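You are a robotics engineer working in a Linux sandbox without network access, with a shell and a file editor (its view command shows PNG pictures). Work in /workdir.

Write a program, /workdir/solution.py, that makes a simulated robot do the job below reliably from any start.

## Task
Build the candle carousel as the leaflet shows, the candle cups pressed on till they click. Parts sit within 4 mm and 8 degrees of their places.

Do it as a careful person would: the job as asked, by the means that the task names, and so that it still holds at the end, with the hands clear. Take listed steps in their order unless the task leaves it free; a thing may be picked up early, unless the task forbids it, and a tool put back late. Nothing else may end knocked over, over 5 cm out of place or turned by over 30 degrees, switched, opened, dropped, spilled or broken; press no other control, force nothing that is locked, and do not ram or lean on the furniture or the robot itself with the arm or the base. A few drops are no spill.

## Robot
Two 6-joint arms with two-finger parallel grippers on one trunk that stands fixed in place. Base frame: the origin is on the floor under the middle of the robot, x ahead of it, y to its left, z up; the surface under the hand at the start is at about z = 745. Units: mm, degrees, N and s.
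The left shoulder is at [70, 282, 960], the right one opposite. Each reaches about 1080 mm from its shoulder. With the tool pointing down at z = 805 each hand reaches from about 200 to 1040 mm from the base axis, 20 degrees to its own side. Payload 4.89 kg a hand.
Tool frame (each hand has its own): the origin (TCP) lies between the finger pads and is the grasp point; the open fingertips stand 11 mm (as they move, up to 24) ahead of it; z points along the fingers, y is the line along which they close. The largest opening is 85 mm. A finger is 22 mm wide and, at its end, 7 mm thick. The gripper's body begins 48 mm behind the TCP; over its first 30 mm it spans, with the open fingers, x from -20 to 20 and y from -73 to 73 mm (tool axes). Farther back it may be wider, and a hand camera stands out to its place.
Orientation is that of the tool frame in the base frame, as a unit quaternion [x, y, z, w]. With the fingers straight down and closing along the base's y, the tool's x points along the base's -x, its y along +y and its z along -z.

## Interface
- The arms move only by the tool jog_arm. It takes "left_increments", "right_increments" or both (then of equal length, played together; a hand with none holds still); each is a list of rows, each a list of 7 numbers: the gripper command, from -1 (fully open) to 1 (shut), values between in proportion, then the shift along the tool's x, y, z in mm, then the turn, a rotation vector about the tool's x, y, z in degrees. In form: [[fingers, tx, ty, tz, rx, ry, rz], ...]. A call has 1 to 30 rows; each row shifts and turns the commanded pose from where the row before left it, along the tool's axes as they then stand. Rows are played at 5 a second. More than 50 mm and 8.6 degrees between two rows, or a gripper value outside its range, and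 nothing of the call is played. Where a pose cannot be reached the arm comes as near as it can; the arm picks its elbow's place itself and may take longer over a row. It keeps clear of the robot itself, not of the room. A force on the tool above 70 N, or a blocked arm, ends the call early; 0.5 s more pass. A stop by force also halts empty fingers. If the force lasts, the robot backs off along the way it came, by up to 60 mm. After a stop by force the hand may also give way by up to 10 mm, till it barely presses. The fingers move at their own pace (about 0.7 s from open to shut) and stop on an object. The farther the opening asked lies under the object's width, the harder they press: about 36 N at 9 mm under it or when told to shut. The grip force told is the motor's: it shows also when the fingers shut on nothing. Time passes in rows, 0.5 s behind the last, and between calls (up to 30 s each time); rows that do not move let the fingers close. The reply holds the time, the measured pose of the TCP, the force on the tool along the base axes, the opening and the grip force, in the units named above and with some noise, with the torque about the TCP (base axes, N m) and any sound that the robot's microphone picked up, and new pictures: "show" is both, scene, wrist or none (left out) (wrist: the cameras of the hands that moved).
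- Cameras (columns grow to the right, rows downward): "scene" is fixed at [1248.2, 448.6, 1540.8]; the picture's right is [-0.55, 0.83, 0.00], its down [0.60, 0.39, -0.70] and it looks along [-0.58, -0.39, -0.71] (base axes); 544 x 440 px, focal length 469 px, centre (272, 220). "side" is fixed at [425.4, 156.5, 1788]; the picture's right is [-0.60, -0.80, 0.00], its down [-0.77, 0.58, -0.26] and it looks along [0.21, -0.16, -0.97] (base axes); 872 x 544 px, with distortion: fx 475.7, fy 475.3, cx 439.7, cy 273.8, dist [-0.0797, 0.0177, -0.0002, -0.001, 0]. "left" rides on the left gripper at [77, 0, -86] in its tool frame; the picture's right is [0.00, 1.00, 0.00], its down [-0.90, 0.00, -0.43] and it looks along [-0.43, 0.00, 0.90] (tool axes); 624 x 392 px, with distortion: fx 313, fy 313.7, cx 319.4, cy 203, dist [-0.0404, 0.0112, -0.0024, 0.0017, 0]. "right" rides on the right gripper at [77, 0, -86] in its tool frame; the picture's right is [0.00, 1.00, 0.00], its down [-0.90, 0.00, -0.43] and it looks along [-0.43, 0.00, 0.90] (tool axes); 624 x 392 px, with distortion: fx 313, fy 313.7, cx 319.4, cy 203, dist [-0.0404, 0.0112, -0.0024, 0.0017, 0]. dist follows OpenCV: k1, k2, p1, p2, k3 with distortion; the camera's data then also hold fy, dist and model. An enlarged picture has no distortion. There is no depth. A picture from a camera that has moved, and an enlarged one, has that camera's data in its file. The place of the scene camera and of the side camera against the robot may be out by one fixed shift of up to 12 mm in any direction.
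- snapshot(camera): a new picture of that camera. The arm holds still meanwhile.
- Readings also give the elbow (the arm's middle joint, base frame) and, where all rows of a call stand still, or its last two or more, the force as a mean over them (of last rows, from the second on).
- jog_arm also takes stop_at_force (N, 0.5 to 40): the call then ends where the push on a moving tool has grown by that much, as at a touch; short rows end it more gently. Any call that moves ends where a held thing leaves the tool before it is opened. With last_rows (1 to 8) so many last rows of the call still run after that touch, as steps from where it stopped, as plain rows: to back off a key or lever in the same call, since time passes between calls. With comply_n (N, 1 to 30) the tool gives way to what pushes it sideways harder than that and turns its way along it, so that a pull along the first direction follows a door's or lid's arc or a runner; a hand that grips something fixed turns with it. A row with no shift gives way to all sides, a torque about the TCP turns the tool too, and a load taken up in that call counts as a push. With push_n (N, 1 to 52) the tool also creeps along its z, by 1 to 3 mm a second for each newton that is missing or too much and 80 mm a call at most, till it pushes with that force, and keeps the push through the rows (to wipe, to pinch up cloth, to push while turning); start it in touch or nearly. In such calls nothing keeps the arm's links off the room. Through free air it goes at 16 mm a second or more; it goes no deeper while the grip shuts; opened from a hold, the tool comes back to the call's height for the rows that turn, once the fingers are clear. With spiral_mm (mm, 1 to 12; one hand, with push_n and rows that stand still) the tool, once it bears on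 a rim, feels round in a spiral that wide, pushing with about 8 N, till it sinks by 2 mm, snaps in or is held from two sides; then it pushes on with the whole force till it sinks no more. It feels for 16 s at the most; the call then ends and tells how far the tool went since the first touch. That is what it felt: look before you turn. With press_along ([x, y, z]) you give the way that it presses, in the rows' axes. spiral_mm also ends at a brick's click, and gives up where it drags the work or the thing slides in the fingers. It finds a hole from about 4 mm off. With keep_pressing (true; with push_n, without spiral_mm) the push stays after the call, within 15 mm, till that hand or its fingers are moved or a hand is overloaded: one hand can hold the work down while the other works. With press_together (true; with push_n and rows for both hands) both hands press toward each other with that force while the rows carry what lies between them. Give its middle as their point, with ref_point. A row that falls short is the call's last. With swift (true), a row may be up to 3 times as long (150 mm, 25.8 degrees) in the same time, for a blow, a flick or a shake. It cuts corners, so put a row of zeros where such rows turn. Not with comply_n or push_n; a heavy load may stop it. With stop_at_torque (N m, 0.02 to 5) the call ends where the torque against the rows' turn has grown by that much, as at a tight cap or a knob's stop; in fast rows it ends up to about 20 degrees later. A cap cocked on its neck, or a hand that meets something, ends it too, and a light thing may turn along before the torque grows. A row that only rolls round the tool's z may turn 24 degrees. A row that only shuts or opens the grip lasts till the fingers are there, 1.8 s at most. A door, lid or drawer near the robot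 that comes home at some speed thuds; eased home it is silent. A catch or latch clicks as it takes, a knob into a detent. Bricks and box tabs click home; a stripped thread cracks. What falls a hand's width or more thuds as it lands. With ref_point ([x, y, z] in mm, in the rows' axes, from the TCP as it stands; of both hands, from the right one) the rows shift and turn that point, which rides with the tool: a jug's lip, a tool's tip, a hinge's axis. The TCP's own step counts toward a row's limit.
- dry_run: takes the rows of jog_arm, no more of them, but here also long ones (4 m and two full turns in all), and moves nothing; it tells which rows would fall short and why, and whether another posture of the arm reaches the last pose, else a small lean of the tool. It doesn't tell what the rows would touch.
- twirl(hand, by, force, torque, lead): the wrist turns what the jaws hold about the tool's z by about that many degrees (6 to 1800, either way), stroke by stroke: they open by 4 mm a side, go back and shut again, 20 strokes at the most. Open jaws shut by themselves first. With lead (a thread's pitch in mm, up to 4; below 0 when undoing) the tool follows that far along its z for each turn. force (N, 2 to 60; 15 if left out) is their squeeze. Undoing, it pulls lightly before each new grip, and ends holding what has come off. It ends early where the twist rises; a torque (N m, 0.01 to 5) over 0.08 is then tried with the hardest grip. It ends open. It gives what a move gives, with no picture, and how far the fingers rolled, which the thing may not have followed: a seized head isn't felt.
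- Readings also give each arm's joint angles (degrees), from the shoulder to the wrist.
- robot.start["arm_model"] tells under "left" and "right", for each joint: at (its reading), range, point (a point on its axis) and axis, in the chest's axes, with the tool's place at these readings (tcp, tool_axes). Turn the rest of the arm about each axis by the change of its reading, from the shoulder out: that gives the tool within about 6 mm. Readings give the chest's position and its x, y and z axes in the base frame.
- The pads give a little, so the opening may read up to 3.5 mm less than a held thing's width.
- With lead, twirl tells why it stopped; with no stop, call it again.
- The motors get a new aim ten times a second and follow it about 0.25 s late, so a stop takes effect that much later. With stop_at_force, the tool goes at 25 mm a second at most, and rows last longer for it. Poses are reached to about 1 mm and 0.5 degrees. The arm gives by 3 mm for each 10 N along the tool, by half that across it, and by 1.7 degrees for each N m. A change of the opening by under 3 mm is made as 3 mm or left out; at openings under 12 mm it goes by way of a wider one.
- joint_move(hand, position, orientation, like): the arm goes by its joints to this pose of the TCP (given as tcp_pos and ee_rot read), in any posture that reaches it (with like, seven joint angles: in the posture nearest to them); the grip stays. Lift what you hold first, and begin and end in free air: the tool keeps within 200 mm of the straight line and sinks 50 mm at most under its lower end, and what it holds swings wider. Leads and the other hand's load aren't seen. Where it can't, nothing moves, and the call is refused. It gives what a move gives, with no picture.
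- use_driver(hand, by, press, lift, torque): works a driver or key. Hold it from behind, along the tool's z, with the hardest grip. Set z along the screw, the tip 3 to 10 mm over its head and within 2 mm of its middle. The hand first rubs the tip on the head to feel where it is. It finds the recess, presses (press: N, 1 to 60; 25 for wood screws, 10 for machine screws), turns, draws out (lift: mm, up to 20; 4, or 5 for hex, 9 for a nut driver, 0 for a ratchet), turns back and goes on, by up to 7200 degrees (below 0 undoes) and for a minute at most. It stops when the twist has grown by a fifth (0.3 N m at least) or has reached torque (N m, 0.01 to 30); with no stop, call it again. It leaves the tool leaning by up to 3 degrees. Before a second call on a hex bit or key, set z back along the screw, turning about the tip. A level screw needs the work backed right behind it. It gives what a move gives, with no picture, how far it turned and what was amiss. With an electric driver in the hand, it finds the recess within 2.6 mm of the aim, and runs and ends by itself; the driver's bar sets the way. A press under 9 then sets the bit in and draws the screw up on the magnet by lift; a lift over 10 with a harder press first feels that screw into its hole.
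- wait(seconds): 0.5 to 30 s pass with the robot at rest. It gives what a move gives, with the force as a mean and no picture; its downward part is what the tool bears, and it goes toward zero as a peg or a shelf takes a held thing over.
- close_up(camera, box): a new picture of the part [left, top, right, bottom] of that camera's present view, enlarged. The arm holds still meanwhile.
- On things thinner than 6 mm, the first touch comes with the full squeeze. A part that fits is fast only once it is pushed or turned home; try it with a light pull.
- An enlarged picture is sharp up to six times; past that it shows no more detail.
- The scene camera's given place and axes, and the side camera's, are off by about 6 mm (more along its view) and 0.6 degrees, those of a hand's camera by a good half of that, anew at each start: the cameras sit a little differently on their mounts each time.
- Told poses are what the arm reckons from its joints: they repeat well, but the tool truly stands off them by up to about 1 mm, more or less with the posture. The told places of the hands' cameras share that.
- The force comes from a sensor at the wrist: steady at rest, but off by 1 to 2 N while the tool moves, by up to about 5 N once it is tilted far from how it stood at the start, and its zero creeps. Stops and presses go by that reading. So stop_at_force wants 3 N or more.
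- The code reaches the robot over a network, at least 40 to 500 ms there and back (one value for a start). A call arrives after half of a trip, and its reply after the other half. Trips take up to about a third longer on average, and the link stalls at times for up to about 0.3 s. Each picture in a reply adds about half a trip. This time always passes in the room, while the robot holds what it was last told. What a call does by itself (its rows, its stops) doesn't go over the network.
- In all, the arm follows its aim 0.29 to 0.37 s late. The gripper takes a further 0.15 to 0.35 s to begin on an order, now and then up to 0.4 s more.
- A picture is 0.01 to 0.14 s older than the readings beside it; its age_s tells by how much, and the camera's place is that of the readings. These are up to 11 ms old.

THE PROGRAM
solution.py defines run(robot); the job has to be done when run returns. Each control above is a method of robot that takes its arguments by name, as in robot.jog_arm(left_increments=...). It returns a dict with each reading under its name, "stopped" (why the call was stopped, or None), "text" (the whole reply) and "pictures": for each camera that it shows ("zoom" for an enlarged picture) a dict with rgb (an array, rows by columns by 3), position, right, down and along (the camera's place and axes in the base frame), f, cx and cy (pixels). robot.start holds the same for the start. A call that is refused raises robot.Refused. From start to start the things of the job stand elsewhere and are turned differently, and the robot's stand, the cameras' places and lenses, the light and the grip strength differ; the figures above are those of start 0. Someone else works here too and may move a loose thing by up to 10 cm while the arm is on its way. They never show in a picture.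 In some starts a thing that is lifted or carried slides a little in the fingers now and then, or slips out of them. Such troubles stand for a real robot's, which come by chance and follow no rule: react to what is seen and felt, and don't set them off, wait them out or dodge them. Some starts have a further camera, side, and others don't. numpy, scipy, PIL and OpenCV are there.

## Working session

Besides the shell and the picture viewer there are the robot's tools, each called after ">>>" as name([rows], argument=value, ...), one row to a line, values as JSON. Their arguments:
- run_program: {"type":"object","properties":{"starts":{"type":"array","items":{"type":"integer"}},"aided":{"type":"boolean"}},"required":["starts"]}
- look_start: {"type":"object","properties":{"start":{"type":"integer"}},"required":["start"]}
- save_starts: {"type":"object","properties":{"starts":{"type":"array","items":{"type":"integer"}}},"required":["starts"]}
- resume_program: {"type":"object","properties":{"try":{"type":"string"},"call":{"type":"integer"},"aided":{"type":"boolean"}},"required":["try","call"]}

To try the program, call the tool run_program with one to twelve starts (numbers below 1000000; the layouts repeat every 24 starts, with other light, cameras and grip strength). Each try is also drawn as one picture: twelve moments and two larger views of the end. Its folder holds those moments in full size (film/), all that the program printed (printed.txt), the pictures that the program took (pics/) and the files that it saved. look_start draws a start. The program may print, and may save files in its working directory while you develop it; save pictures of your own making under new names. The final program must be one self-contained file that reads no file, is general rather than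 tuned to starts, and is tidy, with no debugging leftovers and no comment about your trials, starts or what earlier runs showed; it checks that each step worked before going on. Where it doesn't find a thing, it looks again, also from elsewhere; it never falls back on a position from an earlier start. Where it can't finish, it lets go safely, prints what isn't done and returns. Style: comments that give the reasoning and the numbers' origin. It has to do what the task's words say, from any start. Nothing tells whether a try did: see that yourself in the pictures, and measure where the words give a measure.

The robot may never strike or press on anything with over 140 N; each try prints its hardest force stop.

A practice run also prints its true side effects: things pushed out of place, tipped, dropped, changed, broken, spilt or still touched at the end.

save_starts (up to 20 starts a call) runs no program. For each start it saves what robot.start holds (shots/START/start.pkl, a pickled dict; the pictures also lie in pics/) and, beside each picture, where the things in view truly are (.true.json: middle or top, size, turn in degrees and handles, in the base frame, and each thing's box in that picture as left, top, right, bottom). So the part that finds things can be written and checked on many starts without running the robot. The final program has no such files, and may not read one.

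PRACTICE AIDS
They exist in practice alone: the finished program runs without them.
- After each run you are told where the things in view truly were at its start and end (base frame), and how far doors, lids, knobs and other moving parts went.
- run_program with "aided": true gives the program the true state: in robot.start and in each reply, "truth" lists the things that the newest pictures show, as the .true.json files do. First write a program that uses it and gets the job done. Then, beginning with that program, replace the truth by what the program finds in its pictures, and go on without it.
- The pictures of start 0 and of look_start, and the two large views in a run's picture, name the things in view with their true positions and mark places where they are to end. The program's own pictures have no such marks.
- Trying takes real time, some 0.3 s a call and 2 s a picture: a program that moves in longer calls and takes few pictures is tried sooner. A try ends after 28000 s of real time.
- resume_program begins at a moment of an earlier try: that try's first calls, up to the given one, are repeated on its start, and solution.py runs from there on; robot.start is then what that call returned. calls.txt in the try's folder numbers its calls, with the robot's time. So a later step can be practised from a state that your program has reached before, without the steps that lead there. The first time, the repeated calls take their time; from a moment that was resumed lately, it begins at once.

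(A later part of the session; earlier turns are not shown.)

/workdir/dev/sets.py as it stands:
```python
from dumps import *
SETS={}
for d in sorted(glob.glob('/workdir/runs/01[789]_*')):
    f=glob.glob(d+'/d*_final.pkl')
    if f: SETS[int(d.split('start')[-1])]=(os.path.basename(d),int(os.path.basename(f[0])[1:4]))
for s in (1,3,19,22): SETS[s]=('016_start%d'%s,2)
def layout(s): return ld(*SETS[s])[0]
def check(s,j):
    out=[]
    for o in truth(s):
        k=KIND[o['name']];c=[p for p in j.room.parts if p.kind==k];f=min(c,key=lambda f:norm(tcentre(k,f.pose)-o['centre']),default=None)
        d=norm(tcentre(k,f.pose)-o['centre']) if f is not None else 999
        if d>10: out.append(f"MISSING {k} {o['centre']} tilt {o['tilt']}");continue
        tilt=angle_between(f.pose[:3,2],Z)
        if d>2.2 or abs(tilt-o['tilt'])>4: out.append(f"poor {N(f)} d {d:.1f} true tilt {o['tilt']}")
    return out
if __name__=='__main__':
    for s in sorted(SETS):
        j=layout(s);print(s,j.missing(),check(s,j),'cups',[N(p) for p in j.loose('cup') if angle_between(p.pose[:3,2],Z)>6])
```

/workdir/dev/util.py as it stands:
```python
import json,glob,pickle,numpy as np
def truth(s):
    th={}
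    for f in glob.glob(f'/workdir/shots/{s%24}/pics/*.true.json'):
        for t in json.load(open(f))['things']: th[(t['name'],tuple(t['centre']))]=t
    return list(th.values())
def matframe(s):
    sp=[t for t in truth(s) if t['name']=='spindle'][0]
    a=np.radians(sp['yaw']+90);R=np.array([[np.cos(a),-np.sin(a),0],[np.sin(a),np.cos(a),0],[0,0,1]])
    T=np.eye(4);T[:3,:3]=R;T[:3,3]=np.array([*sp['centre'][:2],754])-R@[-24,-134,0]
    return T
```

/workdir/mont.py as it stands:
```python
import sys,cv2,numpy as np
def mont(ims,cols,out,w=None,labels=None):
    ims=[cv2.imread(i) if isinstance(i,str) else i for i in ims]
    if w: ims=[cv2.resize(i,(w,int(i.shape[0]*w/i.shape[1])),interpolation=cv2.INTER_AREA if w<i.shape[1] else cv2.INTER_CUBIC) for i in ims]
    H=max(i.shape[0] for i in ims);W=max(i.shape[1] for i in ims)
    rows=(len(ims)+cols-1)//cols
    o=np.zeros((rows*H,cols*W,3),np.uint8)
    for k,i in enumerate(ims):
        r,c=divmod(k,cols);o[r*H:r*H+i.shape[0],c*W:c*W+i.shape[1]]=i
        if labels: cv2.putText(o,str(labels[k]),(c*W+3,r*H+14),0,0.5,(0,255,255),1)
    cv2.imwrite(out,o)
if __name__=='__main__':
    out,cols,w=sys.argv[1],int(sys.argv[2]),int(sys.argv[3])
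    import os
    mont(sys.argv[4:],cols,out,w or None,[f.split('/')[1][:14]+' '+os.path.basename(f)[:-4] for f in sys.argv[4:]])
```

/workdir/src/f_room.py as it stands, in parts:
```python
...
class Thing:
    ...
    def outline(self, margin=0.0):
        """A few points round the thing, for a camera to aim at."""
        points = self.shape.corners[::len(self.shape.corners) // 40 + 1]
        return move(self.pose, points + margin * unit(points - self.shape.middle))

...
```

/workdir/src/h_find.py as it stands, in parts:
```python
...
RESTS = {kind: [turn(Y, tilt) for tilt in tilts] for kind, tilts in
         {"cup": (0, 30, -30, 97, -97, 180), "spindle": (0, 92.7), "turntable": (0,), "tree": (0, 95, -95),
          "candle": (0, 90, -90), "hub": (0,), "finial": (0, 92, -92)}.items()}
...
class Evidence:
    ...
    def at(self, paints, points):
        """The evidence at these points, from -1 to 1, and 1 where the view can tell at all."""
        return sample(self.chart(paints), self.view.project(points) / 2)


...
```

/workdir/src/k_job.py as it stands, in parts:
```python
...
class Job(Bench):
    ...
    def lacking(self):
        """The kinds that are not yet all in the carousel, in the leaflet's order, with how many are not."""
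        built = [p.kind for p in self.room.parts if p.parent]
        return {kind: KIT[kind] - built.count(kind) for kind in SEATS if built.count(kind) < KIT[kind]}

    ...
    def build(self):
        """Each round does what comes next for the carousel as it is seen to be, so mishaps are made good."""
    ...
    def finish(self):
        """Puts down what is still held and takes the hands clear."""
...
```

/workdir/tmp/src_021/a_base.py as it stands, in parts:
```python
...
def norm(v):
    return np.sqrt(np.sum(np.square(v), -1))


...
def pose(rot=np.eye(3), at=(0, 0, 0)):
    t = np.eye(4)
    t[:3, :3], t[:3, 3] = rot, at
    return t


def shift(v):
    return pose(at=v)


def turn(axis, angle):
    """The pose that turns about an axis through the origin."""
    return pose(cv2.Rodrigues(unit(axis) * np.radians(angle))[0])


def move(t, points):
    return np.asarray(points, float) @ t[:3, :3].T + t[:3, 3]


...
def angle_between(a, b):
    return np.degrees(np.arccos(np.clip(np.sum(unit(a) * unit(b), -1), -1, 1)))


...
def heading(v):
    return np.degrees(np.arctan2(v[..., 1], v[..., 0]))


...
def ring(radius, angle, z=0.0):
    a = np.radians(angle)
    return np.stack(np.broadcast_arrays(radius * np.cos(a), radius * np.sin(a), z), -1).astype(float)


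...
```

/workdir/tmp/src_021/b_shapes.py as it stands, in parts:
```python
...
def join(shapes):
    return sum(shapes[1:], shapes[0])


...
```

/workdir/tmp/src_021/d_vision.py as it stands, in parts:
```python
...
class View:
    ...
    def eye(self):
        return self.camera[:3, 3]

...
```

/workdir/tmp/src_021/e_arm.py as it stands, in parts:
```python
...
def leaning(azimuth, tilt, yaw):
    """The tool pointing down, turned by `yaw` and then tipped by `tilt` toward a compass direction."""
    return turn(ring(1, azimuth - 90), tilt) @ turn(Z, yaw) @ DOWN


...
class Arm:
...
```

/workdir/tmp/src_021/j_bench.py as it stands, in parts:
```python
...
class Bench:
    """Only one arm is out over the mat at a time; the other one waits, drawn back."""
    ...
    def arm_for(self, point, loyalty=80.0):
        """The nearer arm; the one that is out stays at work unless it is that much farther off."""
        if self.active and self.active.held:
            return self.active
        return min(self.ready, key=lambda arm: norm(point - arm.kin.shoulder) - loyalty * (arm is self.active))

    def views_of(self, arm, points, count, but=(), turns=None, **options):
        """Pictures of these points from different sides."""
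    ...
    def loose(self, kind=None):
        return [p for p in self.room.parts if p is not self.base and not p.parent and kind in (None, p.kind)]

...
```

```bash
cd /workdir && cat src/b_shapes.py | head -160; ls runs | tail -30; cat dev/t25.py; cat dev/fake.py | head -80
```

```text
# ---------------------------------------------------------------------------------------------
# Shapes: what is needed of a rigid thing to find it in a picture and to keep clear of it.
# ---------------------------------------------------------------------------------------------

class Shape:
    """A union of convex solids.

    solids: for each, rows (outward normal, distance from the origin).
    edges:  rows (point, tangent, the normals of the two faces that meet there, 1 if it is a crease,
            the radius if they are strips of one curved face). With no crease it shows only on the outline.
    skin:   rows (point, normal) spread over the surface, with the name of its colour in paint.
    """

    def __init__(self, solids, edges, skin, paint):
        self.solids, self.edges, self.skin, self.paint = solids, edges, skin, paint
        self.planes = np.vstack(solids)
        self.starts = np.cumsum([0] + [len(s) for s in solids[:-1]])
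        self.points = np.vstack([edges[edges[:, 12] > 0, :3], skin[:, :3]])
        self.corners = self.points[ConvexHull(self.points).vertices]
        self.low, self.high = self.points.min(0), self.points.max(0)
        self.middle = (self.low + self.high) / 2
        self.radius = norm(self.corners - self.middle).max()

    def __add__(self, other):
        return Shape(self.solids + other.solids, np.vstack([self.edges, other.edges]),
                     np.vstack([self.skin, other.skin]), np.r_[self.paint, other.paint])

    def placed(self, t):
        rot = t[:3, :3].T
        solids = [np.c_[s[:, :3] @ rot, s[:, 3] + s[:, :3] @ rot @ t[:3, 3]] for s in self.solids]
        e = self.edges
        edges = np.c_[move(t, e[:, :3]), e[:, 3:6] @ rot, e[:, 6:9] @ rot, e[:, 9:12] @ rot, e[:, 12:]]
        return Shape(solids, edges, np.c_[move(t, self.skin[:, :3]), self.skin[:, 3:] @ rot], self.paint)

    def distance(self, points):
        """Signed distance from the surface; never too large, a little too small off the corners."""
        heights = self.planes[:, :3] @ points.T - self.planes[:, 3:]
        return np.maximum.reduceat(heights, self.starts).min(0)

    def nearest(self, groups, cap):
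        """For each group of points, the distance of the nearest one, or cap if that is less."""
        group, index = np.nonzero(np.all((groups > self.low - cap) & (groups < self.high + cap), -1))
        least = np.full(len(groups), float(cap))
        if len(group):
            np.minimum.at(least, group, self.distance(groups[group, index]))
        return least

    def hides(self, points, eye, grow=-0.3):
        """Which points have this shape between them and the eye.

        The first 2.5 mm of a ray don't count, so the rim of a bore shows although solids have no bores.
        """
        rays = eye - points
        heights = self.planes[:, :3] @ points.T - self.planes[:, 3:] - grow
        rates = self.planes[:, :3] @ unit(rays).T + 1e-12
        crossing = -heights / rates
        enter = np.maximum.reduceat(np.where(rates < 0, crossing, 2.5), self.starts)
        leave = np.minimum.reduceat(np.where(rates > 0, crossing, norm(rays)), self.starts)
        return (leave > enter).any(0)

    def showing(self, eye):
        """The edges on the outline and the creases between faces turned to the eye.

        Gives their points, their tangents and weights: a crease counts half, as the light may hide it.
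        """
        rays = eye - self.edges[:, :3]
        first = np.einsum("ij,ij->i", rays, self.edges[:, 6:9])
        second = np.einsum("ij,ij->i", rays, self.edges[:, 9:12])
        outline = first * second < 0
        keep = outline | (first > 0) & (self.edges[:, 12] > 0)
        e, first, second, outline = self.edges[keep], first[keep], second[keep], outline[keep]
        # On a curved face the outline runs where the normal is square to the ray, between two strips.
        between = np.where(outline, first / (first - second + 1e-12) - 0.5, 0) * e[:, 13]
        return e[:, :3] + between[:, None] * (e[:, 9:12] - e[:, 6:9]), e[:, 3:6], np.where(outline, 1.0, 0.5)


def along(a, b, step):
    """Points at most a step apart on the line from a to b."""
    n = int(np.ceil(norm(b - a) / step))
    return a + (np.arange(n)[:, None] + 0.5) / n * (b - a)


def edge_rows(points, tangent, first, second, crease, radius=0.0):
    return np.c_[np.hstack(np.broadcast_arrays(points, tangent, first, second)),
                 np.tile([crease, radius], (len(points), 1))]


def lathe(colour, profile, step=1.5):
    """A turned piece. Its profile (radius, height) runs from the bottom, up the outside and in at the top."""
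    profile = np.array(profile, float)
    normals = unit(np.diff(profile, axis=0)[:, ::-1] * [1, -1])
    solids, edges, skin = [], [], []

    def circle(radius, spacing, least):
        n = max(least, int(2 * np.pi * radius / spacing))
        return np.arange(n) * 360 / n

    for a, b, n in zip(profile, profile[1:], normals):
        if b[1] > a[1]:
            sides = ring(n[0], np.arange(0, 360, 15), n[1])
            solids.append(np.vstack([np.c_[sides, np.full(24, n @ a)], [0, 0, -1, -a[1]], [0, 0, 1, b[1]]]))
            az = np.arange(0, 360, 10)
            for r, z in along(a, b, step):
                edges.append(edge_rows(ring(r, az, z), ring(-n[1], az, n[0]),
                                       ring(n[0], az - 5, n[1]), ring(n[0], az + 5, n[1]), 0, r / n[0]))
        if b[1] >= a[1]:
            for r, z in along(a, b, 2 * step):
                az = circle(r, 2 * step, 8)
                skin.append(np.c_[ring(r, az, z), ring(n[0], az, n[1])])
    for (r, z), n1, n2 in zip(profile[1:], normals, normals[1:]):
        az = circle(r, step, 16)
        edges.append(edge_rows(ring(r, az, z), ring(1, az + 90), ring(n1[0], az, n1[1]), ring(n2[0], az, n2[1]),
                               angle_between(n1, n2) > 30))
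    skin = np.vstack(skin)
    return Shape(solids, np.vstack(edges), skin, np.full(len(skin), colour))


def hull(colour, points, step=1.5):
    """The convex piece that has these corners."""
    points = np.array(points, float)
    h = ConvexHull(points)
    edges, skin = [], []
    for i, (face, others) in enumerate(zip(h.simplices, h.neighbors)):
        normal = h.equations[i, :3]
        for k, j in enumerate(others):
            bend = angle_between(normal, h.equations[j, :3])
            a, b = points[np.delete(face, k)]
            if j > i and bend > 0.5:
                edges.append(edge_rows(along(a, b, step), unit(b - a), normal, h.equations[j, :3], bend > 30))
        a, b, c = points[face]
        n = int(np.ceil(norm(np.cross(b - a, c - a)) / (8 * step * step)))
        # Steps of these two irrational lengths spread any number of points evenly over a square.
        uv = (0.3 + np.arange(n)[:, None] * [0.7549, 0.5698]) % 1
        uv = np.where(uv.sum(1, keepdims=True) > 1, 1 - uv, uv)
        skin.append(np.c_[a + uv @ [b - a, c - a], np.tile(normal, (n, 1))])
    skin = np.vstack(skin)
    planes = np.unique(np.round(h.equations * [1, 1, 1, -1], 5) + 0.0, axis=0)
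    return Shape([planes], np.vstack(edges), skin, np.full(len(skin), colour))


def corners(*ranges):
    return list(itertools.product(*ranges))


def box(colour, xs, ys, zs, step=1.5):
    return hull(colour, corners(xs, ys, zs), step)


def join(shapes):
    return sum(shapes[1:], shapes[0])


def around(shape, radius, count):
    """Copies of a shape, evenly spaced on a circle; the first stands on the x axis."""
    return join([shape.placed(turn(Z, 360 * k / count) @ shift(radius * X)) for k in range(count)])
019_start23
020_start0
020_start1
020_start11
020_start13
020_start18
020_start19
020_start21
020_start3
020_start6
021_start0
021_start1
021_start14
021_start18
021_start19
021_start21
021_start4
021_start5
021_start6
021_start9
022_start218
022_start219
022_start223
022_start224
022_start226
022_start227
022_start228
022_start229
022_start230
022_start237
from sets import *
def G(plan):
    g=plan[1].grasp;b=inv(g.hold)
    return f"{plan[0].name[0]} {'ROUGH'*g.rough} w{g.width:.1f}/{g.opening} dir{b[:3,2].round(1)} tip{move(b,[0,0,fingertip(g.width)]).round(0)} c{g.cost:.1f} tilts "+'%.0f %.0f'%tuple(angle_between(s.tool[:3,2],-Z) for s in plan[1:])
def dry(j,kinds,verbose=1):
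    room=j.room;j.active=None
    for a in j.arms:
        t=heading(room.mat[:3,3]-a.kin.shoulder)*.3;a.at=a.aim=shift(a.kin.shoulder*[1,1,0]+ring(370,t,1080))@leaning(0,0,t)
    stat={}
    for kind in SEATS:
      while kind in j.lacking():
        if not j.loose(kind): print('none',kind);break
        part=min(j.loose(kind),key=lambda p:(p.tries,-p.centre[2]));t0=time.time();arm=j.arm_for(part.centre)
        seats,poses,pen=j.seat_targets(kind)
        if kind not in kinds: j.mount(part,*seats[0]);room.set_pose(part,poses[0]);continue
        part.tries+=1;part.n=getattr(part,'n',0)+1
        plan=j.plan(part);how='stage' if j.regrasp else 'direct'
        if not plan or part.n>4:
            print('  NO PLAN' if not plan else '  LOOP',N(part),part.pose[2,:3].round(2),'%.1fs'%(time.time()-t0));stat['none']=stat.get('none',0)+1
            if part.tries>1 or part.n>4: j.mount(part,*seats[0]);room.set_pose(part,seat_pose(kind,*seats[0]))
            continue
        g=plan[1].grasp;stat[how]=stat.get(how,0)+1;part.tries=0
        if verbose>1 or verbose and (how!='direct' or time.time()-t0>5): print('  ',how,N(part),G(plan),'tgt',seats[plan[2].target][1] if how=='direct' else plan[2].tool[:2,3].round(),'%.1fs'%(time.time()-t0))
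        part.pose=plan[2].tool@g.hold
        if how=='stage':
            t=part.pose;low=move(t,part.shape.corners)[:,2].min()-room.mat[2,3]
            if kind=='vane':
                roll=np.degrees(np.arctan2(t[2,1],t[2,2]));rest=RESTS['vane'][0] if -55<roll<45 else turn(Y,-9)@turn(X,90*np.sign(roll)) if -125<roll<115 else RESTS['vane'][0]@turn(X,180)
                if verbose: print('        -> roll %.0f drop %.0f'%(roll,low))
                r=turn(Z,heading(t[:3,0]))@rest;c=part.centre;part.pose=shift(c-move(r,part.shape.middle))@r
            part.pose=shift((room.mat[2,3]-move(part.pose,part.shape.corners)[:,2].min())*Z)@part.pose
        if how=='direct': j.mount(part,*seats[plan[2].target])
    print('  ',stat)
if __name__=='__main__':
    kinds=sys.argv[2].split(',') if sys.argv[2]!='all' else list(SEATS)
    for s in map(int,sys.argv[3:]):
        print('==',s);dry(layout(s),kinds,int(sys.argv[1]));sys.stdout.flush()
# a kinematic stand-in for the robot: no pictures worth anything
from lib import *
class Fake:
    class Refused(Exception): pass
    def __init__(s,n):
        s.start=pickle.load(open(f'/workdir/shots/{n}/start.pkl','rb'));s.r=dict(s.start);s.r['stopped']=None;s.r['text']='';s.rows=0
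    def jog_arm(s,**k):
        for h in ('left','right'):
            if h+'_increments' in k:
                t=pose(Rotation.from_quat(s.r[h+'_ee_rot']).as_matrix(),s.r[h+'_tcp_pos'])
                for r in k[h+'_increments']:
                    assert norm(np.array(r[1:4]))<=50 and norm(np.array(r[4:]))<=8.6,r
                    t=t@pose(cv2.Rodrigues(np.radians(r[4:]))[0],r[1:4]);s.rows+=1
                s.r[h+'_ee_rot']=Rotation.from_matrix(t[:3,:3]).as_quat();s.r[h+'_tcp_pos']=t[:3,3];s.r[h+'_grip_width']=(1-r[0])*42.5
        return s.r
    def close_up(s,camera,box):
        t=pose(Rotation.from_quat(s.r[camera+'_ee_rot']).as_matrix(),s.r[camera+'_tcp_pos'])@CAMERA
        return {**s.r,'pictures':{'zoom':dict(rgb=np.full((388,624,3),99,np.uint8),position=t[:3,3],right=t[:3,0],down=t[:3,1],along=t[:3,2],f=600,cx=312,cy=194)}}
if __name__=='__main__':
    os.chdir('/workdir/tmp')
    for f in sys.argv[2:]: exec(compile(open('/workdir/dev/'+f).read(),f,'exec'),globals())
    r=Fake(int(sys.argv[1]));t0=time.time();run(r);print('rows',r.rows,time.time()-t0);print(open('log.txt').read())
```

```bash
cd /workdir && grep -h -B1 -A1 -E 'slipped' runs/02[12]_start*/log.txt | cut -c1-170 | head -80; ls runs/022_start237 | grep -v pkl
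```

```text
  439   42      TEXT stopped in row 6 (left hand): the held thing left the tool; the commanded pose is now the measured one
  439   42   !! Setback a turntable has slipped out of the fingers
  439   42  > recover a turntable has slipped out of the fingers
  439   42   > scan [664.3 215.5 812.6] 130
--
 1007   90      TEXT stopped in row 5 (right hand): the held thing left the tool; the commanded pose is now the measured one
 1007   90   !! Setback a vane has slipped out of the fingers
 1007   90  > recover a vane has slipped out of the fingers
 1007   90   > scan [ 790.5 -363.9  874.1] 130
--
 1233  123      TEXT stopped in row 8 (left hand): the held thing left the tool; the commanded pose is now the measured one
 1233  123   !! Setback a vane has slipped out of the fingers
 1233  123  > recover a vane has slipped out of the fingers
 1233  123   > scan [ 658.3 -104.6  859.3] 130
--
  192   29      TEXT stopped in row 7 (left hand): the held thing left the tool; the commanded pose is now the measured one
  192   29   !! Setback a cup has slipped out of the fingers
  192   29  > recover a cup has slipped out of the fingers
  192   29   > scan [834.5 168.  816.9] 130
--
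  260   33      TEXT stopped in row 8 (left hand): the held thing left the tool; the commanded pose is now the measured one
  260   33   !! Setback a cup has slipped out of the fingers
  260   33  > recover a cup has slipped out of the fingers
  260   33   > scan [834.3 163.9 820.4] 130
--
 1085  112      TEXT heard: thud / stopped in row 4 (left hand): the held thing left the tool; the commanded pose is now the measured one
 1085  112   !! Setback a vane has slipped out of the fingers
 1085  112  > recover a vane has slipped out of the fingers
 1085  112   > inspect 
calls.txt
film
film.png
log.txt
pics
printed.txt
solution.py
```

```bash
cd /workdir && for f in $(grep -l slipped runs/*/log.txt); do echo "== $f"; grep -A14 -E '!! Setback a .* slipped' $f | grep -E 'slipped out of the fingers$|> scan|review' | grep -v recover | cut -c1-190 | head -12; done 2>/dev/null | head -120; cat dev/sets.py | head -50
```

```text
== runs/015_start8/log.txt
  333   31   !! Setback a cup has slipped out of the fingers
  333   31   > scan [617.4 430.2 854.7] 130
  339   32    review d025 2 gone [] new [] moved [] missing {'cup': 1}
  397   36    review d027 24 gone [] new [] moved [('candle[830 124 785]t1', [0.0, 0.0, -0.0, 0.0, -0.0, -8.0])] missing {'cup': 1}
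  464   42    review d029 24 gone [] new [] moved [('candle[667 -91 785]t0', [-0.0, -0.0, 0.0, 0.0, 0.0, -10.0]), ('candle[862 157 785]t0', [-0.0, 0.0, 0.0, 0.0, 0.0, -6.0])] missing {'cup':
== runs/022_start224/log.txt
  439   42   !! Setback a turntable has slipped out of the fingers
  439   42   > scan [664.3 215.5 812.6] 130
  446   46    review d024 3 gone [] new ['turntable[668 214 766]t1'] moved [] missing {}
  458   47   review d026 3 gone [] new [] moved [] missing {}
== runs/022_start230/log.txt
 1007   90   !! Setback a vane has slipped out of the fingers
 1007   90   > scan [ 790.5 -363.9  874.1] 130
 1016   92    review d080 3 gone [] new ['vane[ 831 -342  761]t32'] moved [] missing {}
 1024   93   review d082 3 gone [] new [] moved [] missing {}
 1233  123   !! Setback a vane has slipped out of the fingers
 1233  123   > scan [ 658.3 -104.6  859.3] 130
 1244  125    review d100 3 gone [] new ['vane[ 654 -110  759]t20'] moved [] missing {}
 1253  125   review d102 3 gone [] new [] moved [] missing {}
== runs/022_start237/log.txt
  192   29   !! Setback a cup has slipped out of the fingers
  192   29   > scan [834.5 168.  816.9] 130
  198   30    review d004 3 gone [] new ['cup[834 163 765]t1'] moved [] missing {}
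  204   30   review d006 3 gone [] new [] moved [] missing {}
  260   33   !! Setback a cup has slipped out of the fingers
  260   33   > scan [834.3 163.9 820.4] 130
  267   34    review d012 3 gone [] new ['cup[835 163 764]t1'] moved [('candle[656  54 785]t1', [-0.0, -1.0, -0.0, -0.0, 0.0, 6.0])] missing {}
  273   34   review d014 3 gone [] new [] moved [] missing {}
 1085  112   !! Setback a vane has slipped out of the fingers
from dumps import *
SETS={}
for d in sorted(glob.glob('/workdir/runs/01[789]_*')):
    f=glob.glob(d+'/d*_final.pkl')
    if f: SETS[int(d.split('start')[-1])]=(os.path.basename(d),int(os.path.basename(f[0])[1:4]))
for s in (1,3,19,22): SETS[s]=('016_start%d'%s,2)
def layout(s): return ld(*SETS[s])[0]
def check(s,j):
    out=[]
    for o in truth(s):
        k=KIND[o['name']];c=[p for p in j.room.parts if p.kind==k];f=min(c,key=lambda f:norm(tcentre(k,f.pose)-o['centre']),default=None)
        d=norm(tcentre(k,f.pose)-o['centre']) if f is not None else 999
        if d>10: out.append(f"MISSING {k} {o['centre']} tilt {o['tilt']}");continue
        tilt=angle_between(f.pose[:3,2],Z)
        if d>2.2 or abs(tilt-o['tilt'])>4: out.append(f"poor {N(f)} d {d:.1f} true tilt {o['tilt']}")
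    return out
if __name__=='__main__':
    for s in sorted(SETS):
        j=layout(s);print(s,j.missing(),check(s,j),'cups',[N(p) for p in j.loose('cup') if angle_between(p.pose[:3,2],Z)>6])
```

```bash
cd /workdir/dev && export OMP_NUM_THREADS=1 OPENBLAS_NUM_THREADS=1 && cat > t34.py <<'EOF'
from sets import *
for s in sorted(SETS):
    j=layout(s);m=inv(j.room.mat)
    L=sorted([(move(m,p.centre).round(),p.kind,angle_between(p.pose[:3,2],Z)) for p in j.loose()],key=lambda a:a[0][0])
    print(s,'yaw %.0f'%heading(j.room.mat[:3,0]),' '.join(f"{k}({c[0]:.0f},{c[1]:.0f})t{t:.0f}" for c,k,t in L if c[0]<-100))
EOF
python3 t34.py; cat dumps.py
```

```text
0 yaw 0 cup(-175,356)t95 hub(-142,-310)t0 candle(-116,178)t1 candle(-107,50)t1
1 yaw 0 cup(-123,-60)t0 turntable(-110,363)t1 tree(-105,130)t1 tree(-103,-211)t1
2 yaw 0 candle(-147,325)t1 tree(-122,25)t0 cup(-113,260)t0
3 yaw 0 candle(-160,85)t1 cup(-144,164)t1 tree(-134,-148)t1 vane(-114,-329)t27 candle(-113,271)t0 turntable(-107,408)t1
4 yaw -0 cup(-147,131)t2 candle(-146,-70)t0 candle(-146,40)t1 tree(-134,-189)t2 turntable(-110,370)t1 tree(-109,-46)t2
5 yaw 0 cup(-161,221)t27 tree(-135,-234)t0 tree(-126,-134)t2
6 yaw -45 vane(-148,56)t89 tree(-147,-146)t2 cup(-131,172)t1 cup(-130,-50)t2
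7 yaw -0 candle(-185,203)t90 cup(-131,30)t1 vane(-130,-352)t27 finial(-122,-287)t0 tree(-102,83)t1
8 yaw 0 cup(-159,380)t35 vane(-158,-220)t18 cup(-139,121)t1 candle(-123,-81)t0 turntable(-122,223)t0 tree(-109,63)t0 tree(-107,-212)t1 hub(-102,-380)t1
9 yaw -0 cup(-138,286)t1 tree(-133,-218)t1 vane(-128,26)t26 tree(-106,-464)t103 vane(-104,-348)t28
10 yaw 0 candle(-186,333)t90 vane(-164,172)t26 candle(-158,266)t1 tree(-141,-212)t1 cup(-130,18)t1 tree(-116,-28)t1 cup(-110,321)t2 hub(-101,-361)t0
11 yaw 0 cup(-175,-94)t94 vane(-128,164)t33 cup(-122,73)t1 finial(-117,-162)t5 candle(-115,12)t0 tree(-115,-33)t0 tree(-113,-257)t1 hub(-103,-390)t0
12 yaw 0 tree(-148,-226)t2 cup(-145,151)t0 candle(-145,57)t1 vane(-144,230)t40 tree(-144,-360)t2 turntable(-136,377)t1 tree(-132,-26)t0 cup(-121,-104)t1
13 yaw 0 candle(-159,-14)t0 cup(-141,77)t0 candle(-139,144)t0 hub(-134,-295)t0 cup(-124,-109)t1
14 yaw -0 candle(-143,37)t0 turntable(-142,314)t0 vane(-132,-228)t29 candle(-123,-34)t0 candle(-120,-78)t0 hub(-120,-410)t0
15 yaw 0 vane(-154,-229)t16 tree(-130,-134)t0 cup(-116,-61)t1 candle(-106,136)t1 turntable(-104,401)t1 candle(-104,173)t1
16 yaw -0 candle(-159,173)t1 cup(-144,110)t1 vane(-143,-27)t31 vane(-138,-262)t38 turntable(-120,343)t1 tree(-106,27)t0
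17 yaw -0 vane(-162,139)t91 tree(-144,-239)t2 cup(-143,53)t1 tree(-133,-410)t1
18 yaw 0 cup(-160,22)t32 cup(-160,289)t29 tree(-159,80)t2 vane(-157,-291)t1 candle(-157,387)t1 turntable(-108,159)t1
19 yaw -0 cup(-146,223)t0 finial(-145,-229)t2 cup(-140,-42)t2 turntable(-128,381)t1 tree(-117,-86)t1
20 yaw 0 cup(-140,82)t1 cup(-137,256)t1 turntable(-136,369)t0 tree(-130,-85)t1 cup(-118,168)t1 vane(-102,-197)t27
21 yaw 0 cup(-161,199)t26 tree(-146,-156)t2 candle(-134,65)t0 candle(-128,-24)t0
22 yaw 0 cup(-150,320)t8 vane(-133,-337)t28 vane(-125,40)t28 vane(-121,120)t27 tree(-120,-251)t0 tree(-120,-116)t1 cup(-118,227)t1 candle(-104,-73)t0
23 yaw 0 cup(-160,275)t30 hub(-129,-245)t0 tree(-101,-102)t1
from lib import *
from fake import Fake
def N(p): return f"{p.kind}{p.centre.round().astype(int)}t{angle_between(p.pose[:3,2],Z):.0f}"
def P(t): return f"{t[:3,3].round(1)}{np.degrees(rotvec(t)).round(1)}"
def DD(a,b): return (offset(a,b)*[1,1,1,57.3,57.3,57.3]).round(1)
def rundir(run): return sorted(glob.glob(f'/workdir/runs/{run}' if '_' in str(run) else f'/workdir/runs/*_start{run}'))[-1]
def unview(d):
    c=d['told'];rgb=cv2.imdecode(d['jpg'],1)
    v=View(dict(rgb=rgb,position=c[:3,3],right=c[:3,0],down=c[:3,1],along=c[:3,2],f=d['f'],cx=d['centre'][0],cy=d['centre'][1]));v.camera=d['camera'];v.tool=d['tool'];v.tint=d['tint']
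    v.blockers=[(fingers(round(d['opening'])),v.tool)]+([(SHAPES[d['held'][0]],v.tool@d['held'][1])] if d['held'] else []);return v
def ld(run,n):
    """-> job, views, dump"""
    rd=rundir(run);D=pickle.load(open(glob.glob(f'{rd}/d{n:03d}_*.pkl')[0],'rb'));S=D['state'];s=int(rd.split('start')[-1].split('_')[0])
    j=Job.__new__(Job);r=Fake(s%24)
    if os.path.exists(rd+'/start.pkl'): r.start.update(pickle.load(open(rd+'/start.pkl','rb')))
    j.arms=[Arm(r,h) for h in ('left','right')];j.room=room=Room(j.arms,S['mat']);j.random=np.random.default_rng(2)
    room.leaflet=hull('white',S['leaflet'],50);room.clutter=S['clutter']
    room.parts=[Thing(k,getshape(k),t) for k,t,_,_ in S['parts']]
    for p,(_,_,par,seat) in zip(room.parts,S['parts']): p.parent=None if par is None else room.parts[par];p.seat=seat
    j.base=room.parts[0];j.ready=[];j.active=None;j.regrasp=S['regrasp']
    for a,d in zip(j.arms,S['arms']):
        for k in ('at','aim','mount','bias','tint','opening','asked','way_out'): setattr(a,k,d[k])
        r.r[a.name+'_tcp_pos']=a.aim[:3,3]-a.bias;r.r[a.name+'_ee_rot']=Rotation.from_matrix(a.aim[:3,:3]).as_quat();r.r[a.name+'_grip_width']=a.opening
        if d['ready']: j.ready.append(a)
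        if d['active']: j.active=a
        if d['held']: k,h,w,o,t=d['held'];a.held=(Thing(k,SHAPES[k],t),h);a.grasp=Grasp(h,w,o)
    return j,[unview(v) for v in D['views']],D
def show(j,views,out,items=None,cols=2,k=1,raw=False):
    ims=[]
    for v in views:
        if raw: ims.append(overlay(v,[],k=k));continue
        its=items if items is not None else j.room.blockers()
        im=overlay(v,its,blockers=(),k=k)
        ims.append(im)
    while len(ims)%cols: ims.append(np.zeros_like(ims[0]))
    h,w=ims[0].shape[:2];ims=[cv2.resize(i,(w,h)) for i in ims]
    cv2.imwrite('/workdir/tmp/'+out,np.vstack([np.hstack(ims[i:i+cols]) for i in range(0,len(ims),cols)]))
```

```bash
cd /workdir/dev && cat lib.py | head -60; cat ed.py; cat ../src/d_vision.py
```

```text
import sys,os,pickle,glob,time
sys.path.insert(0,'/workdir');sys.path.insert(0,'/workdir/dev')
for _f in sorted(glob.glob('/workdir/src/*.py')):
    exec(compile(open(_f).read(),_f,'exec'),globals())
from mont import mont
from util import truth,matframe
np.set_printoptions(precision=2,suppress=True,linewidth=170)
def overlay(view,items,crop=None,blockers=(),k=1,gamma=0.7):
    im=(255*(view.rgb[...,::-1]/255.)**gamma).astype(np.uint8)
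    if k!=1: im=cv2.resize(im,None,fx=k,fy=k,interpolation=cv2.INTER_CUBIC)
    im=np.ascontiguousarray(im)
    for shape,t in items:
        e,w=visible_edges(shape,t,view,blockers)
        if not len(e): continue
        a=view.project(move(t,e[:,:3]-0.3*e[:,3:6]));b=view.project(move(t,e[:,:3]+0.3*e[:,3:6]))
        for p,q,ww in zip(a,b,w):
            cv2.line(im,tuple((((p+.5)*k-.5)*16).astype(int).tolist()),tuple((((q+.5)*k-.5)*16).astype(int).tolist()),(0,255,255) if ww==1 else (255,0,255),1,cv2.LINE_AA,4)
    return im
def undist(p):
    if p.get('dist') is None or not np.any(p['dist']): return p
    K=np.array([[p['f'],0,p['cx']],[0,p.get('fy',p['f']),p['cy']],[0,0,1.]]);K2=K.copy();K2[1,1]=p['f']
    return {**p,'rgb':cv2.undistort(p['rgb'],K,np.array(p['dist']),None,K2),'dist':None}
def mkview(d):
    c=d['told'];v=View(dict(rgb=d['rgb'],position=c[:3,3],right=c[:3,0],down=c[:3,1],along=c[:3,2],f=d['f'],cx=d['centre'][0],cy=d['centre'][1]));v.camera=d['camera'];return v
def getshape(k): return BASE if k=='base' else SHAPES[k]
def unpack(x):
    if isinstance(x,dict) and 'rgb' in x:
        v=mkview(x);v.tool=x['tool'];v.blockers=[(fingers(round(x.get('opening',0))),v.tool)] if v.tool is not None else [];return v
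    if isinstance(x,list): return [unpack(y) for y in x]
    return x
def load(run): return {k:unpack(v) for k,v in pickle.load(open(glob.glob(f'/workdir/runs/*{run}/dump.pkl')[-1],'rb')).items()}
def recal(D):
    for h in ('left','right'):
        if ('cal',h) in D:
            vs,own,m,b=D['cal',h]
            for v in vs: v.camera=v.told
            m1,b1=fit_mount(D['mat']@BASE_ON_MAT,3,vs)
            for v in D['leaf']+sum(D['tiles'],[]):
                if np.allclose(v.told@m,v.camera,atol=1e-6): v.camera=v.told@m1
            D['cal',h]=(vs,own,m1,b1);D['base']=b1
    return D
KIND={'chime candle':'candle','fir tree':'tree','fan hub':'hub','fan vane':'vane','finial':'finial','spindle':'spindle','turntable':'turntable'}
RUNS=[96,100,102,106,110,111,113,114,117]
def scene(s):
    D=recal(load(f'start{s}'));vs=sum(D['tiles'],[]);T=matframe(s)
    mat=shift([*D['base'][:2,3],754.4])@turn(Z,heading(T[:3,0]))@inv(BASE_ON_MAT)
    room=Room([],mat);room.parts.append(Thing('base',BASE,D['base']));room.leaflet=find_leaflet(D['leaf'],mat)
    for h in ('left','right'):
        if ('cal',h) in D:
            tint=mat_tint(D['cal',h][0],mat,room.blockers())
            for v in vs+D['cal',h][0]:
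                if np.allclose(v.told@D['cal',h][2],v.camera,atol=1e-6): v.tint=tint
    return room,vs,D
def tcentre(kind,t): return move(t,SHAPES[kind].middle-[0,0,3*(kind=='candle')])
def compare(s,found):
    tr=truth(s);out=[]
    for o in tr:
        k=KIND[o['name']];c=[f for f in found if f.kind==k];f=min(c,key=lambda f:norm(tcentre(k,f.pose)-o['centre']),default=None)
        d=norm(tcentre(k,f.pose)-o['centre']) if f is not None else 999
        if d>10: out.append(f"MISSING {k} {o['centre']} tilt {o['tilt']}");continue
def sub(f,a,b):
    f='/workdir/src/'+f;s=open(f).read();assert s.count(a)==1,(f,a,s.count(a));open(f,'w').write(s.replace(a,b))


# ---------------------------------------------------------------------------------------------
# Pictures, and fitting a shape to the edges in them.
# ---------------------------------------------------------------------------------------------

def sample(image, uv):
    """The image at any array of (column, row) places; zero outside."""
    flat = uv.reshape(-1, 2).astype(np.float32)
    count = len(flat)
    flat = np.vstack([flat, np.zeros((256 - count % 256, 2), np.float32)]).reshape(-1, 256, 2)
    values = cv2.remap(image, flat, None, cv2.INTER_LINEAR)
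    return values.reshape(-1, *image.shape[2:])[:count].reshape(*uv.shape[:-1], *image.shape[2:])


def tones(rgb):
    """Lightness, red against green and blue against green, as logarithms: shade changes only the first."""
    r, g, b = cv2.split(np.log(rgb.astype(np.float32) + 12))
    return cv2.merge([(r + g + b) / 3, r - g, b - g])


def hidden(points, eye, blockers):
    """Which points have one of these shapes, each at its pose, between them and the eye."""
    rays = unit(points - eye)
    covered = np.zeros(len(points), bool)
    for shape, t in blockers:
        middle = move(t, shape.middle) - eye
        near = ~covered & (middle @ middle - (rays @ middle) ** 2 < (shape.radius + 1) ** 2)
        if near.any():
            back = inv(t)
            covered[near] = shape.hides(move(back, points[near]), move(back, eye), 0.5)
    return covered


class View:
    """An enlarged (so undistorted) picture. The camera's pose has x to the right, y down and z ahead."""

    def __init__(self, picture, mount=np.eye(4)):
        axes = np.column_stack([picture["right"], picture["down"], picture["along"]])
        self.told = pose(Rotation.from_matrix(axes).as_matrix(), picture["position"])
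        self.camera = self.told @ mount
        self.f, self.centre = picture["f"], np.array([picture["cx"], picture["cy"]])
        self.rgb = picture["rgb"]
        self.size = np.array(self.rgb.shape[1::-1])
        self.tool, self.blockers = None, []  # for a hand camera: the tool's pose, and the fingers with their load
        self.tint = np.zeros(3)  # the mat's tones, as this camera gives them

    @property
    def eye(self):
        return self.camera[:3, 3]

    def project(self, points):
        q = (points - self.eye) @ self.camera[:3, :3]
        return self.centre + self.f * q[..., :2] / np.maximum(q[..., 2:], 1e-3)

    def rays(self, uv):
        xy = (uv - self.centre) / self.f
        return np.concatenate([xy, np.ones_like(xy[..., :1])], -1) @ self.camera[:3, :3].T

    def at_height(self, uv, z):
        rays = self.rays(np.asarray(uv, float))
        return self.eye + rays * ((z - self.eye[2]) / rays[..., 2:])

    def scale(self, point):
        """Pixels for each mm at that point."""
        return self.f / max(np.dot(point - self.eye, self.camera[:3, 2]), 1.0)

    def sees(self, points, blockers=()):
        """Which points lie in the picture with nothing known in front of them."""
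        uv = self.project(points)
        seen = np.all((uv > 2) & (uv < self.size - 3), 1)
        seen[seen] = ~hidden(points[seen], self.eye, [*self.blockers, *blockers])
        return seen

    @functools.lru_cache(16)
    def slope(self, level):
        """Gradients by column and by row, at a blur of about 2 ** level pixels.

        Lightness counts for less than hue, which plays down shadows and the mat's grid. A step
        of 1 in a tone gives a peak of about 1 at every level.
        """
        image = self.rgb.astype(np.float32)
        for _ in range(level):
            image = cv2.pyrDown(image)
        image = tones(cv2.GaussianBlur(image, (0, 0), 1.0)) * np.float32([0.8, 1.2, 1.2])
        return [cv2.Sobel(image, -1, dx, 1 - dx, scale=0.42) for dx in (1, 0)]

    def edge_strength(self, uv, normals, level):
        """From 0 to 1: how clear an edge runs across these normals at these places."""
        gx, gy = (sample(g, uv / 2 ** level) for g in self.slope(level))
        nx, ny = normals[..., :1], normals[..., 1:]
        strength = np.maximum(norm(gx * nx + gy * ny) - 1.2 * norm(gy * nx - gx * ny), 0)
        return strength / (strength + 0.1)


def visible_edges(shape, t, view, blockers=()):
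    """The edges that a view shows of a shape at pose t, as rows (point, tangent), and their weights."""
    eye = move(inv(t), view.eye)
    points, tangents, weights = shape.showing(eye)
    index = np.flatnonzero(view.sees(move(t, points), blockers))
    index = index[::len(index) // 800 + 1]
    index = index[~shape.hides(points[index], eye)]
    return np.c_[points, tangents][index], weights[index]


def match_edges(edges, t, view, reach):
    """Looks up to `reach` mm to both sides of each edge for the nearest clear edge in the picture.

    Gives the points, the direction in space in which each was looked for, how far off the edge
    was found (mm) and how clear it is (0 to 1).
    """
    points, tangents = move(t, edges[:, :3]), edges[:, 3:6] @ t[:3, :3].T
    across = unit(np.cross(points - view.eye, tangents))
    uv = view.project(points)
    run = unit(view.project(points + 0.1 * tangents) - uv)
    normals = run[:, ::-1] * [1, -1]
    rate = np.sum((view.project(points + across) - uv) * normals, 1)
    normals, rate = normals * np.sign(rate)[:, None], np.abs(rate) + 1e-6
    span = max(reach * np.median(rate), 3.0)
    level = int(np.clip(np.log2(span / 6), 0, 3))
    steps = np.linspace(-span, span, 25)
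    strength = view.edge_strength(uv[:, None] + steps[:, None] * normals[:, None], normals[:, None], level)
    before, here, after = strength[:, :-2], strength[:, 1:-1], strength[:, 2:]
    merit = np.where((here >= before) & (here > after), here, 0) * np.exp(-2 * (steps[1:-1] / span) ** 2)
    rows, best = np.arange(len(uv)), merit.argmax(1)
    a, b, c = before[rows, best], here[rows, best], after[rows, best]
    found = steps[best + 1] + span / 12 * np.clip(0.5 * (c - a) / np.maximum(2 * b - a - c, 1e-6), -0.5, 0.5)
    return points, across, found / rate, np.where(merit[rows, best] > 0, b, 0)


def edge_terms(edges, weights, t, view, reach, pivot):
    """One view's normal equations for a shift of the shape and a turn about the pivot.

    The errors of neighbouring edge points go together, so a view counts as 25 separate
    measurements at most, each good to 0.15 mm or 0.7 pixels, or less in the coarse rounds.
    """
    if len(edges) < 6:
        return np.zeros((6, 6)), np.zeros(6)
    points, across, miss, clear = match_edges(edges, t, view, reach)
    noise = max(0.15, 0.7 / view.scale(pivot))
    w = weights * clear ** 2 / (1 + (miss / max(reach / 3, noise)) ** 2)
    w *= min(25 / weights.sum(), 0.3) / max(noise, reach / 8) ** 2
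    rows = np.c_[across, np.cross(points - pivot, across)]
    return rows.T @ (rows * w[:, None]), rows.T @ (w * miss)


def belief(shifts, turns, axes=np.eye(4)):
    """The information matrix of a pose that is known to so many mm along, and degrees about, some axes."""
    rot = np.kron(np.eye(2), axes[:3, :3])
    spread = np.r_[np.broadcast_to(shifts, 3), np.radians(np.broadcast_to(turns, 3))]
    return rot @ np.diag(spread ** -2.0) @ rot.T


def fit(shape, guess, views, prior, reach=3.0, blockers=(), pivot=None, start=None):
    """The pose that lays a shape's edges on those in the views; prior tells how sure the guess is."""
    pivot = shape.middle if pivot is None else pivot
    t = guess if start is None else start
    while True:
        showing = [visible_edges(shape, t, view, blockers) for view in views]
        for _ in range(3):
            point = move(t, pivot)
            info, pull = prior.copy(), prior @ offset(guess, t, pivot)
            for view, (edges, weights) in zip(views, showing):
                h, g = edge_terms(edges, weights, t, view, reach, point)
                info, pull = info + h, pull + g
            t = nudged(t, np.linalg.solve(info, pull), point)
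        if reach < 0.7:
            return t
        reach *= 0.6


def support(shape, t, views, blockers=(), slack=0.5):
    """From 0 to 1: how much of a shape's visible edges the views confirm, to within `slack` mm."""
    total = confirmed = 0.0
    for view in views:
        edges, weights = visible_edges(shape, t, view, blockers)
        if len(edges) >= 6:
            within = max(slack, 1.2 / view.scale(move(t, shape.middle)))
            _, _, miss, clear = match_edges(edges, t, view, 2 * within)
            confirmed += np.sum(weights * np.minimum(clear / 0.6, 1) * np.exp(-(miss / within) ** 4))
            total += weights.sum()
    return confirmed / max(total, 10.0)
```

```bash
cd /workdir/dev && export OMP_NUM_THREADS=1 OPENBLAS_NUM_THREADS=1 && cat > t35.py <<'EOF'
# kinematic dry run of the whole build, with perfect sight
from sets import *
import builtins
TR=[];EV=[];WHAT=['']
def jog(s,path,opening=None,**o):
    if opening is not None:
        s.asked=opening
        s.opening=opening if opening>0 or not getattr(s,'next_w',0) else s.next_w
    if s.held:
        pts=np.array([t[:3,3] for t in [s.aim,*path]])
        for a,b in zip(pts,pts[1:]): TR.append((*(a+b)/2,norm(b-a),WHAT[0]))
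    s.rows=getattr(s,'rows',0)+len(path)
    s.at=s.aim=path[-1];return True
Arm.jog=jog
Arm.look=lambda s,p=None:None
fit=lambda shape,g,*a,**k:g
visible_edges=lambda *a,**k:([],[])
Bench.review=lambda *a,**k:None
Bench.follow=lambda *a,**k:True
Job.check_hold=lambda *a,**k:None
def ver(j,part):
    parent=part.parent;points = part.outline(12) if parent is j.base else np.vstack([part.outline(), parent.outline()])
    v=j.views_of(j.arm_for(part.centre),points,2,[part,parent])
    if len(v)<2: EV.append('verify views %d %s'%(len(v),part.kind))
    return True
Bench.verify=ver
Bench.inspect=lambda j:True
Bench.get_bearings=lambda j:None
def ph(j,arm,home,depth): arm.go(home@inv(arm.held[1]));return True
Job.push_home=ph
_pick=Job.pick
def pick(j,arm,part,st):
    WHAT[0]='lift';arm.next_w=st.grasp.width
    try: _pick(j,arm,part,st)
    finally: arm.next_w=0
Job.pick=pick
_ins=Job.insert
def ins(j,a): WHAT[0]='insert';return _ins(j,a)
Job.insert=ins
_put=Job.put_down
def put(j,arm):
    WHAT[0]='put';part=arm.held[0];was=move(inv(j.room.mat),arm.at[:3,3]);_put(j,arm);room=j.room
    if arm.held: return
    t=part.pose;kind=part.kind
    EV.append('put %s %s->%s'%(kind,was[:2].round(),move(inv(room.mat),part.centre)[:2].round()))
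    rest=None
    if kind=='vane':
        roll=np.degrees(np.arctan2(t[2,1],t[2,2]));rest=RESTS['vane'][0] if -55<roll<45 else turn(Y,-9)@turn(X,90*np.sign(roll)) if -125<roll<115 else RESTS['vane'][0]@turn(X,180)
        rest=turn(Z,heading(t[:3,0]))@rest
    elif t[2,2]>0.85: rest=np.eye(4)
    if rest is not None: c=part.centre;part.pose=shift(c-move(rest,part.shape.middle))@rest
    part.pose=shift((room.mat[2,3]-move(part.pose,part.shape.corners)[:,2].min())*Z)@part.pose
Job.put_down=put
_vo=Bench.views_of
def vo(j,arm,points,count,*a,**k):
    r=_vo(j,arm,points,count,*a,**k)
    if len(r)<min(count,2): EV.append('views %d/%d held %s'%(len(r),count,arm.held and arm.held[0].kind))
    return r
Bench.views_of=vo
def go(j,name):
    TR.clear();EV.clear();t0=time.time();room=j.room;j.active=j.ready[0]
    for a in j.arms:
        t=heading(room.mat[:3,3]-a.kin.shoulder)*.3;a.at=a.aim=shift(a.kin.shoulder*[1,1,0]+ring(370,t,1080))@leaning(0,0,t);a.force=np.zeros(3);a.way_out=None
    globals()['print']=lambda *a:EV.append(' '.join(map(str,a)))
    try: j.build();j.finish()
    except Impasse as e: EV.append('IMPASSE %s %s'%(e,j.lacking()))
    del globals()['print']
    P_=np.array([r[:4] for r in TR]);w=np.array([r[4] for r in TR]);L=move(inv(room.mat),P_[:,:3]);d=L[:,0]+195
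    risk=np.exp(-np.maximum(d,0)/(10+.25*L[:,2]))*P_[:,3]
    print(name,'loaded %.0f mm, risk %.0f (%s), min edge %.0f, rows %d, %.0fs'%(P_[:,3].sum(),risk.sum(),' '.join('%s %.0f'%(k,risk[w==k].sum()) for k in ('lift','insert','put')),d[w!='lift'].min(),sum(getattr(a,'rows',0) for a in j.arms),time.time()-t0),'|',' ; '.join(EV));sys.stdout.flush()
if __name__=='__main__':
    for s in map(int,sys.argv[1:]): go(layout(s),s)
EOF
(timeout 560 python3 t35.py 0 5 7 10 13 > ../tmp/o1.txt 2>&1 &  timeout 560 python3 t35.py 6 11 15 18 21 > ../tmp/o2.txt 2>&1; wait); cat ../tmp/o1.txt ../tmp/o2.txt
```

```text
Traceback (most recent call last):
  File "/workdir/dev/t35.py", line 72, in <module>
    for s in map(int,sys.argv[1:]): go(layout(s),s)
                                    ~~^^^^^^^^^^^^^
  File "/workdir/dev/t35.py", line 65, in go
    try: j.build();j.finish()
         ~~~~~~~^^
  File "/workdir/src/k_job.py", line 270, in build
    self.fetch(next(iter(lacking)))
    ~~~~~~~~~~^^^^^^^^^^^^^^^^^^^^^
  File "/workdir/src/k_job.py", line 79, in fetch
    self.pick(plan[0], part, plan[1])
    ~~~~~~~~~^^^^^^^^^^^^^^^^^^^^^^^^
  File "/workdir/dev/t35.py", line 34, in pick
    try: _pick(j,arm,part,st)
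         ~~~~~^^^^^^^^^^^^^^^
  File "/workdir/src/k_job.py", line 87, in pick
    t = fit(part.shape, part.pose, [view], belief(0.6, 1), 2, blockers)
  File "/workdir/src/d_vision.py", line 159, in fit
    showing = [visible_edges(shape, t, view, blockers) for view in views]
               ~~~~~~~~~~~~~^^^^^^^^^^^^^^^^^^^^^^^^^^
  File "/workdir/src/d_vision.py", line 98, in visible_edges
    eye = move(inv(t), view.eye)
                       ^^^^^^^^
AttributeError: 'NoneType' object has no attribute 'eye'
Traceback (most recent call last):
  File "/workdir/dev/t35.py", line 72, in <module>
    for s in map(int,sys.argv[1:]): go(layout(s),s)
                                    ~~^^^^^^^^^^^^^
  File "/workdir/dev/t35.py", line 65, in go
    try: j.build();j.finish()
         ~~~~~~~^^
  File "/workdir/src/k_job.py", line 270, in build
    self.fetch(next(iter(lacking)))
    ~~~~~~~~~~^^^^^^^^^^^^^^^^^^^^^
  File "/workdir/src/k_job.py", line 79, in fetch
    self.pick(plan[0], part, plan[1])
    ~~~~~~~~~^^^^^^^^^^^^^^^^^^^^^^^^
  File "/workdir/dev/t35.py", line 34, in pick
    try: _pick(j,arm,part,st)
         ~~~~~^^^^^^^^^^^^^^^
  File "/workdir/src/k_job.py", line 87, in pick
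    t = fit(part.shape, part.pose, [view], belief(0.6, 1), 2, blockers)
  File "/workdir/src/d_vision.py", line 159, in fit
    showing = [visible_edges(shape, t, view, blockers) for view in views]
               ~~~~~~~~~~~~~^^^^^^^^^^^^^^^^^^^^^^^^^^
  File "/workdir/src/d_vision.py", line 98, in visible_edges
    eye = move(inv(t), view.eye)
                       ^^^^^^^^
AttributeError: 'NoneType' object has no attribute 'eye'
```

```bash
cd /workdir/dev && export OMP_NUM_THREADS=1 OPENBLAS_NUM_THREADS=1 && sed -i 's/^import builtins/import lib/; s/^fit=/lib.fit=/; s/^visible_edges=/lib.visible_edges=/; s/globals()\[.print.\]=/lib.print=/; /del globals/d' t35.py && (timeout 560 python3 t35.py 0 5 7 10 13 > ../tmp/o1.txt 2>&1 &  timeout 560 python3 t35.py 6 11 15 18 21 > ../tmp/o2.txt 2>&1; wait); cat ../tmp/o1.txt ../tmp/o2.txt
```

```text
0 loaded 13927 mm, risk 848 (lift 108 insert 515 put 225), min edge 8, rows 2435, 45s | put cup [-190.  357.]->[-120. -140.] ; put vane [ 166. -138.]->[-120. -140.] ; put vane [-136. -167.]->[-120. -140.]
5 loaded 11951 mm, risk 375 (lift 54 insert 288 put 33), min edge 41, rows 2226, 31s | put candle [167. 314.]->[-120. -140.]
7 loaded 12564 mm, risk 674 (lift 117 insert 542 put 15), min edge -1, rows 2307, 32s | put vane [ 101. -159.]->[-120. -140.]
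10 loaded 12393 mm, risk 1087 (lift 168 insert 919 put 0), min edge -3, rows 2193, 29s | 
13 loaded 13853 mm, risk 625 (lift 77 insert 487 put 61), min edge 33, rows 2369, 36s | put vane [ 148. -192.]->[ -80. -200.] ; put vane [ 27. 272.]->[-120. -140.]
6 loaded 13678 mm, risk 617 (lift 62 insert 551 put 3), min edge 23, rows 2169, 40s | put vane [ 176. -255.]->[ -40. -220.]
11 loaded 14047 mm, risk 906 (lift 109 insert 609 put 188), min edge -45, rows 2435, 42s | put cup [-189.  -90.]->[ -40. -220.] ; put vane [ 102. -212.]->[ -40. -220.] ; put vane [-123.  418.]->[-120.  260.]
15 loaded 13586 mm, risk 707 (lift 59 insert 610 put 38), min edge 20, rows 2547, 38s | put tree [ 190. -256.]->[-120. -120.] ; put vane [  70. -380.]->[-120. -120.] ; put vane [-72. 205.]->[-120.  160.]
18 loaded 14213 mm, risk 998 (lift 157 insert 780 put 61), min edge 27, rows 2547, 38s | put vane [ 168. -285.]->[-120. -120.] ; put vane [ 67. 127.]->[-120.  160.] ; put vane [179. 291.]->[-120.  160.]
21 loaded 12696 mm, risk 743 (lift 89 insert 567 put 87), min edge 40, rows 2450, 35s | Setback: a candle lies where no grasp gets at it. ; put candle [171. 105.]->[-120.  160.] ; put vane [-54. 301.]->[-120. -140.] ; put vane [ 60. 379.]->[-120.  160.]
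```

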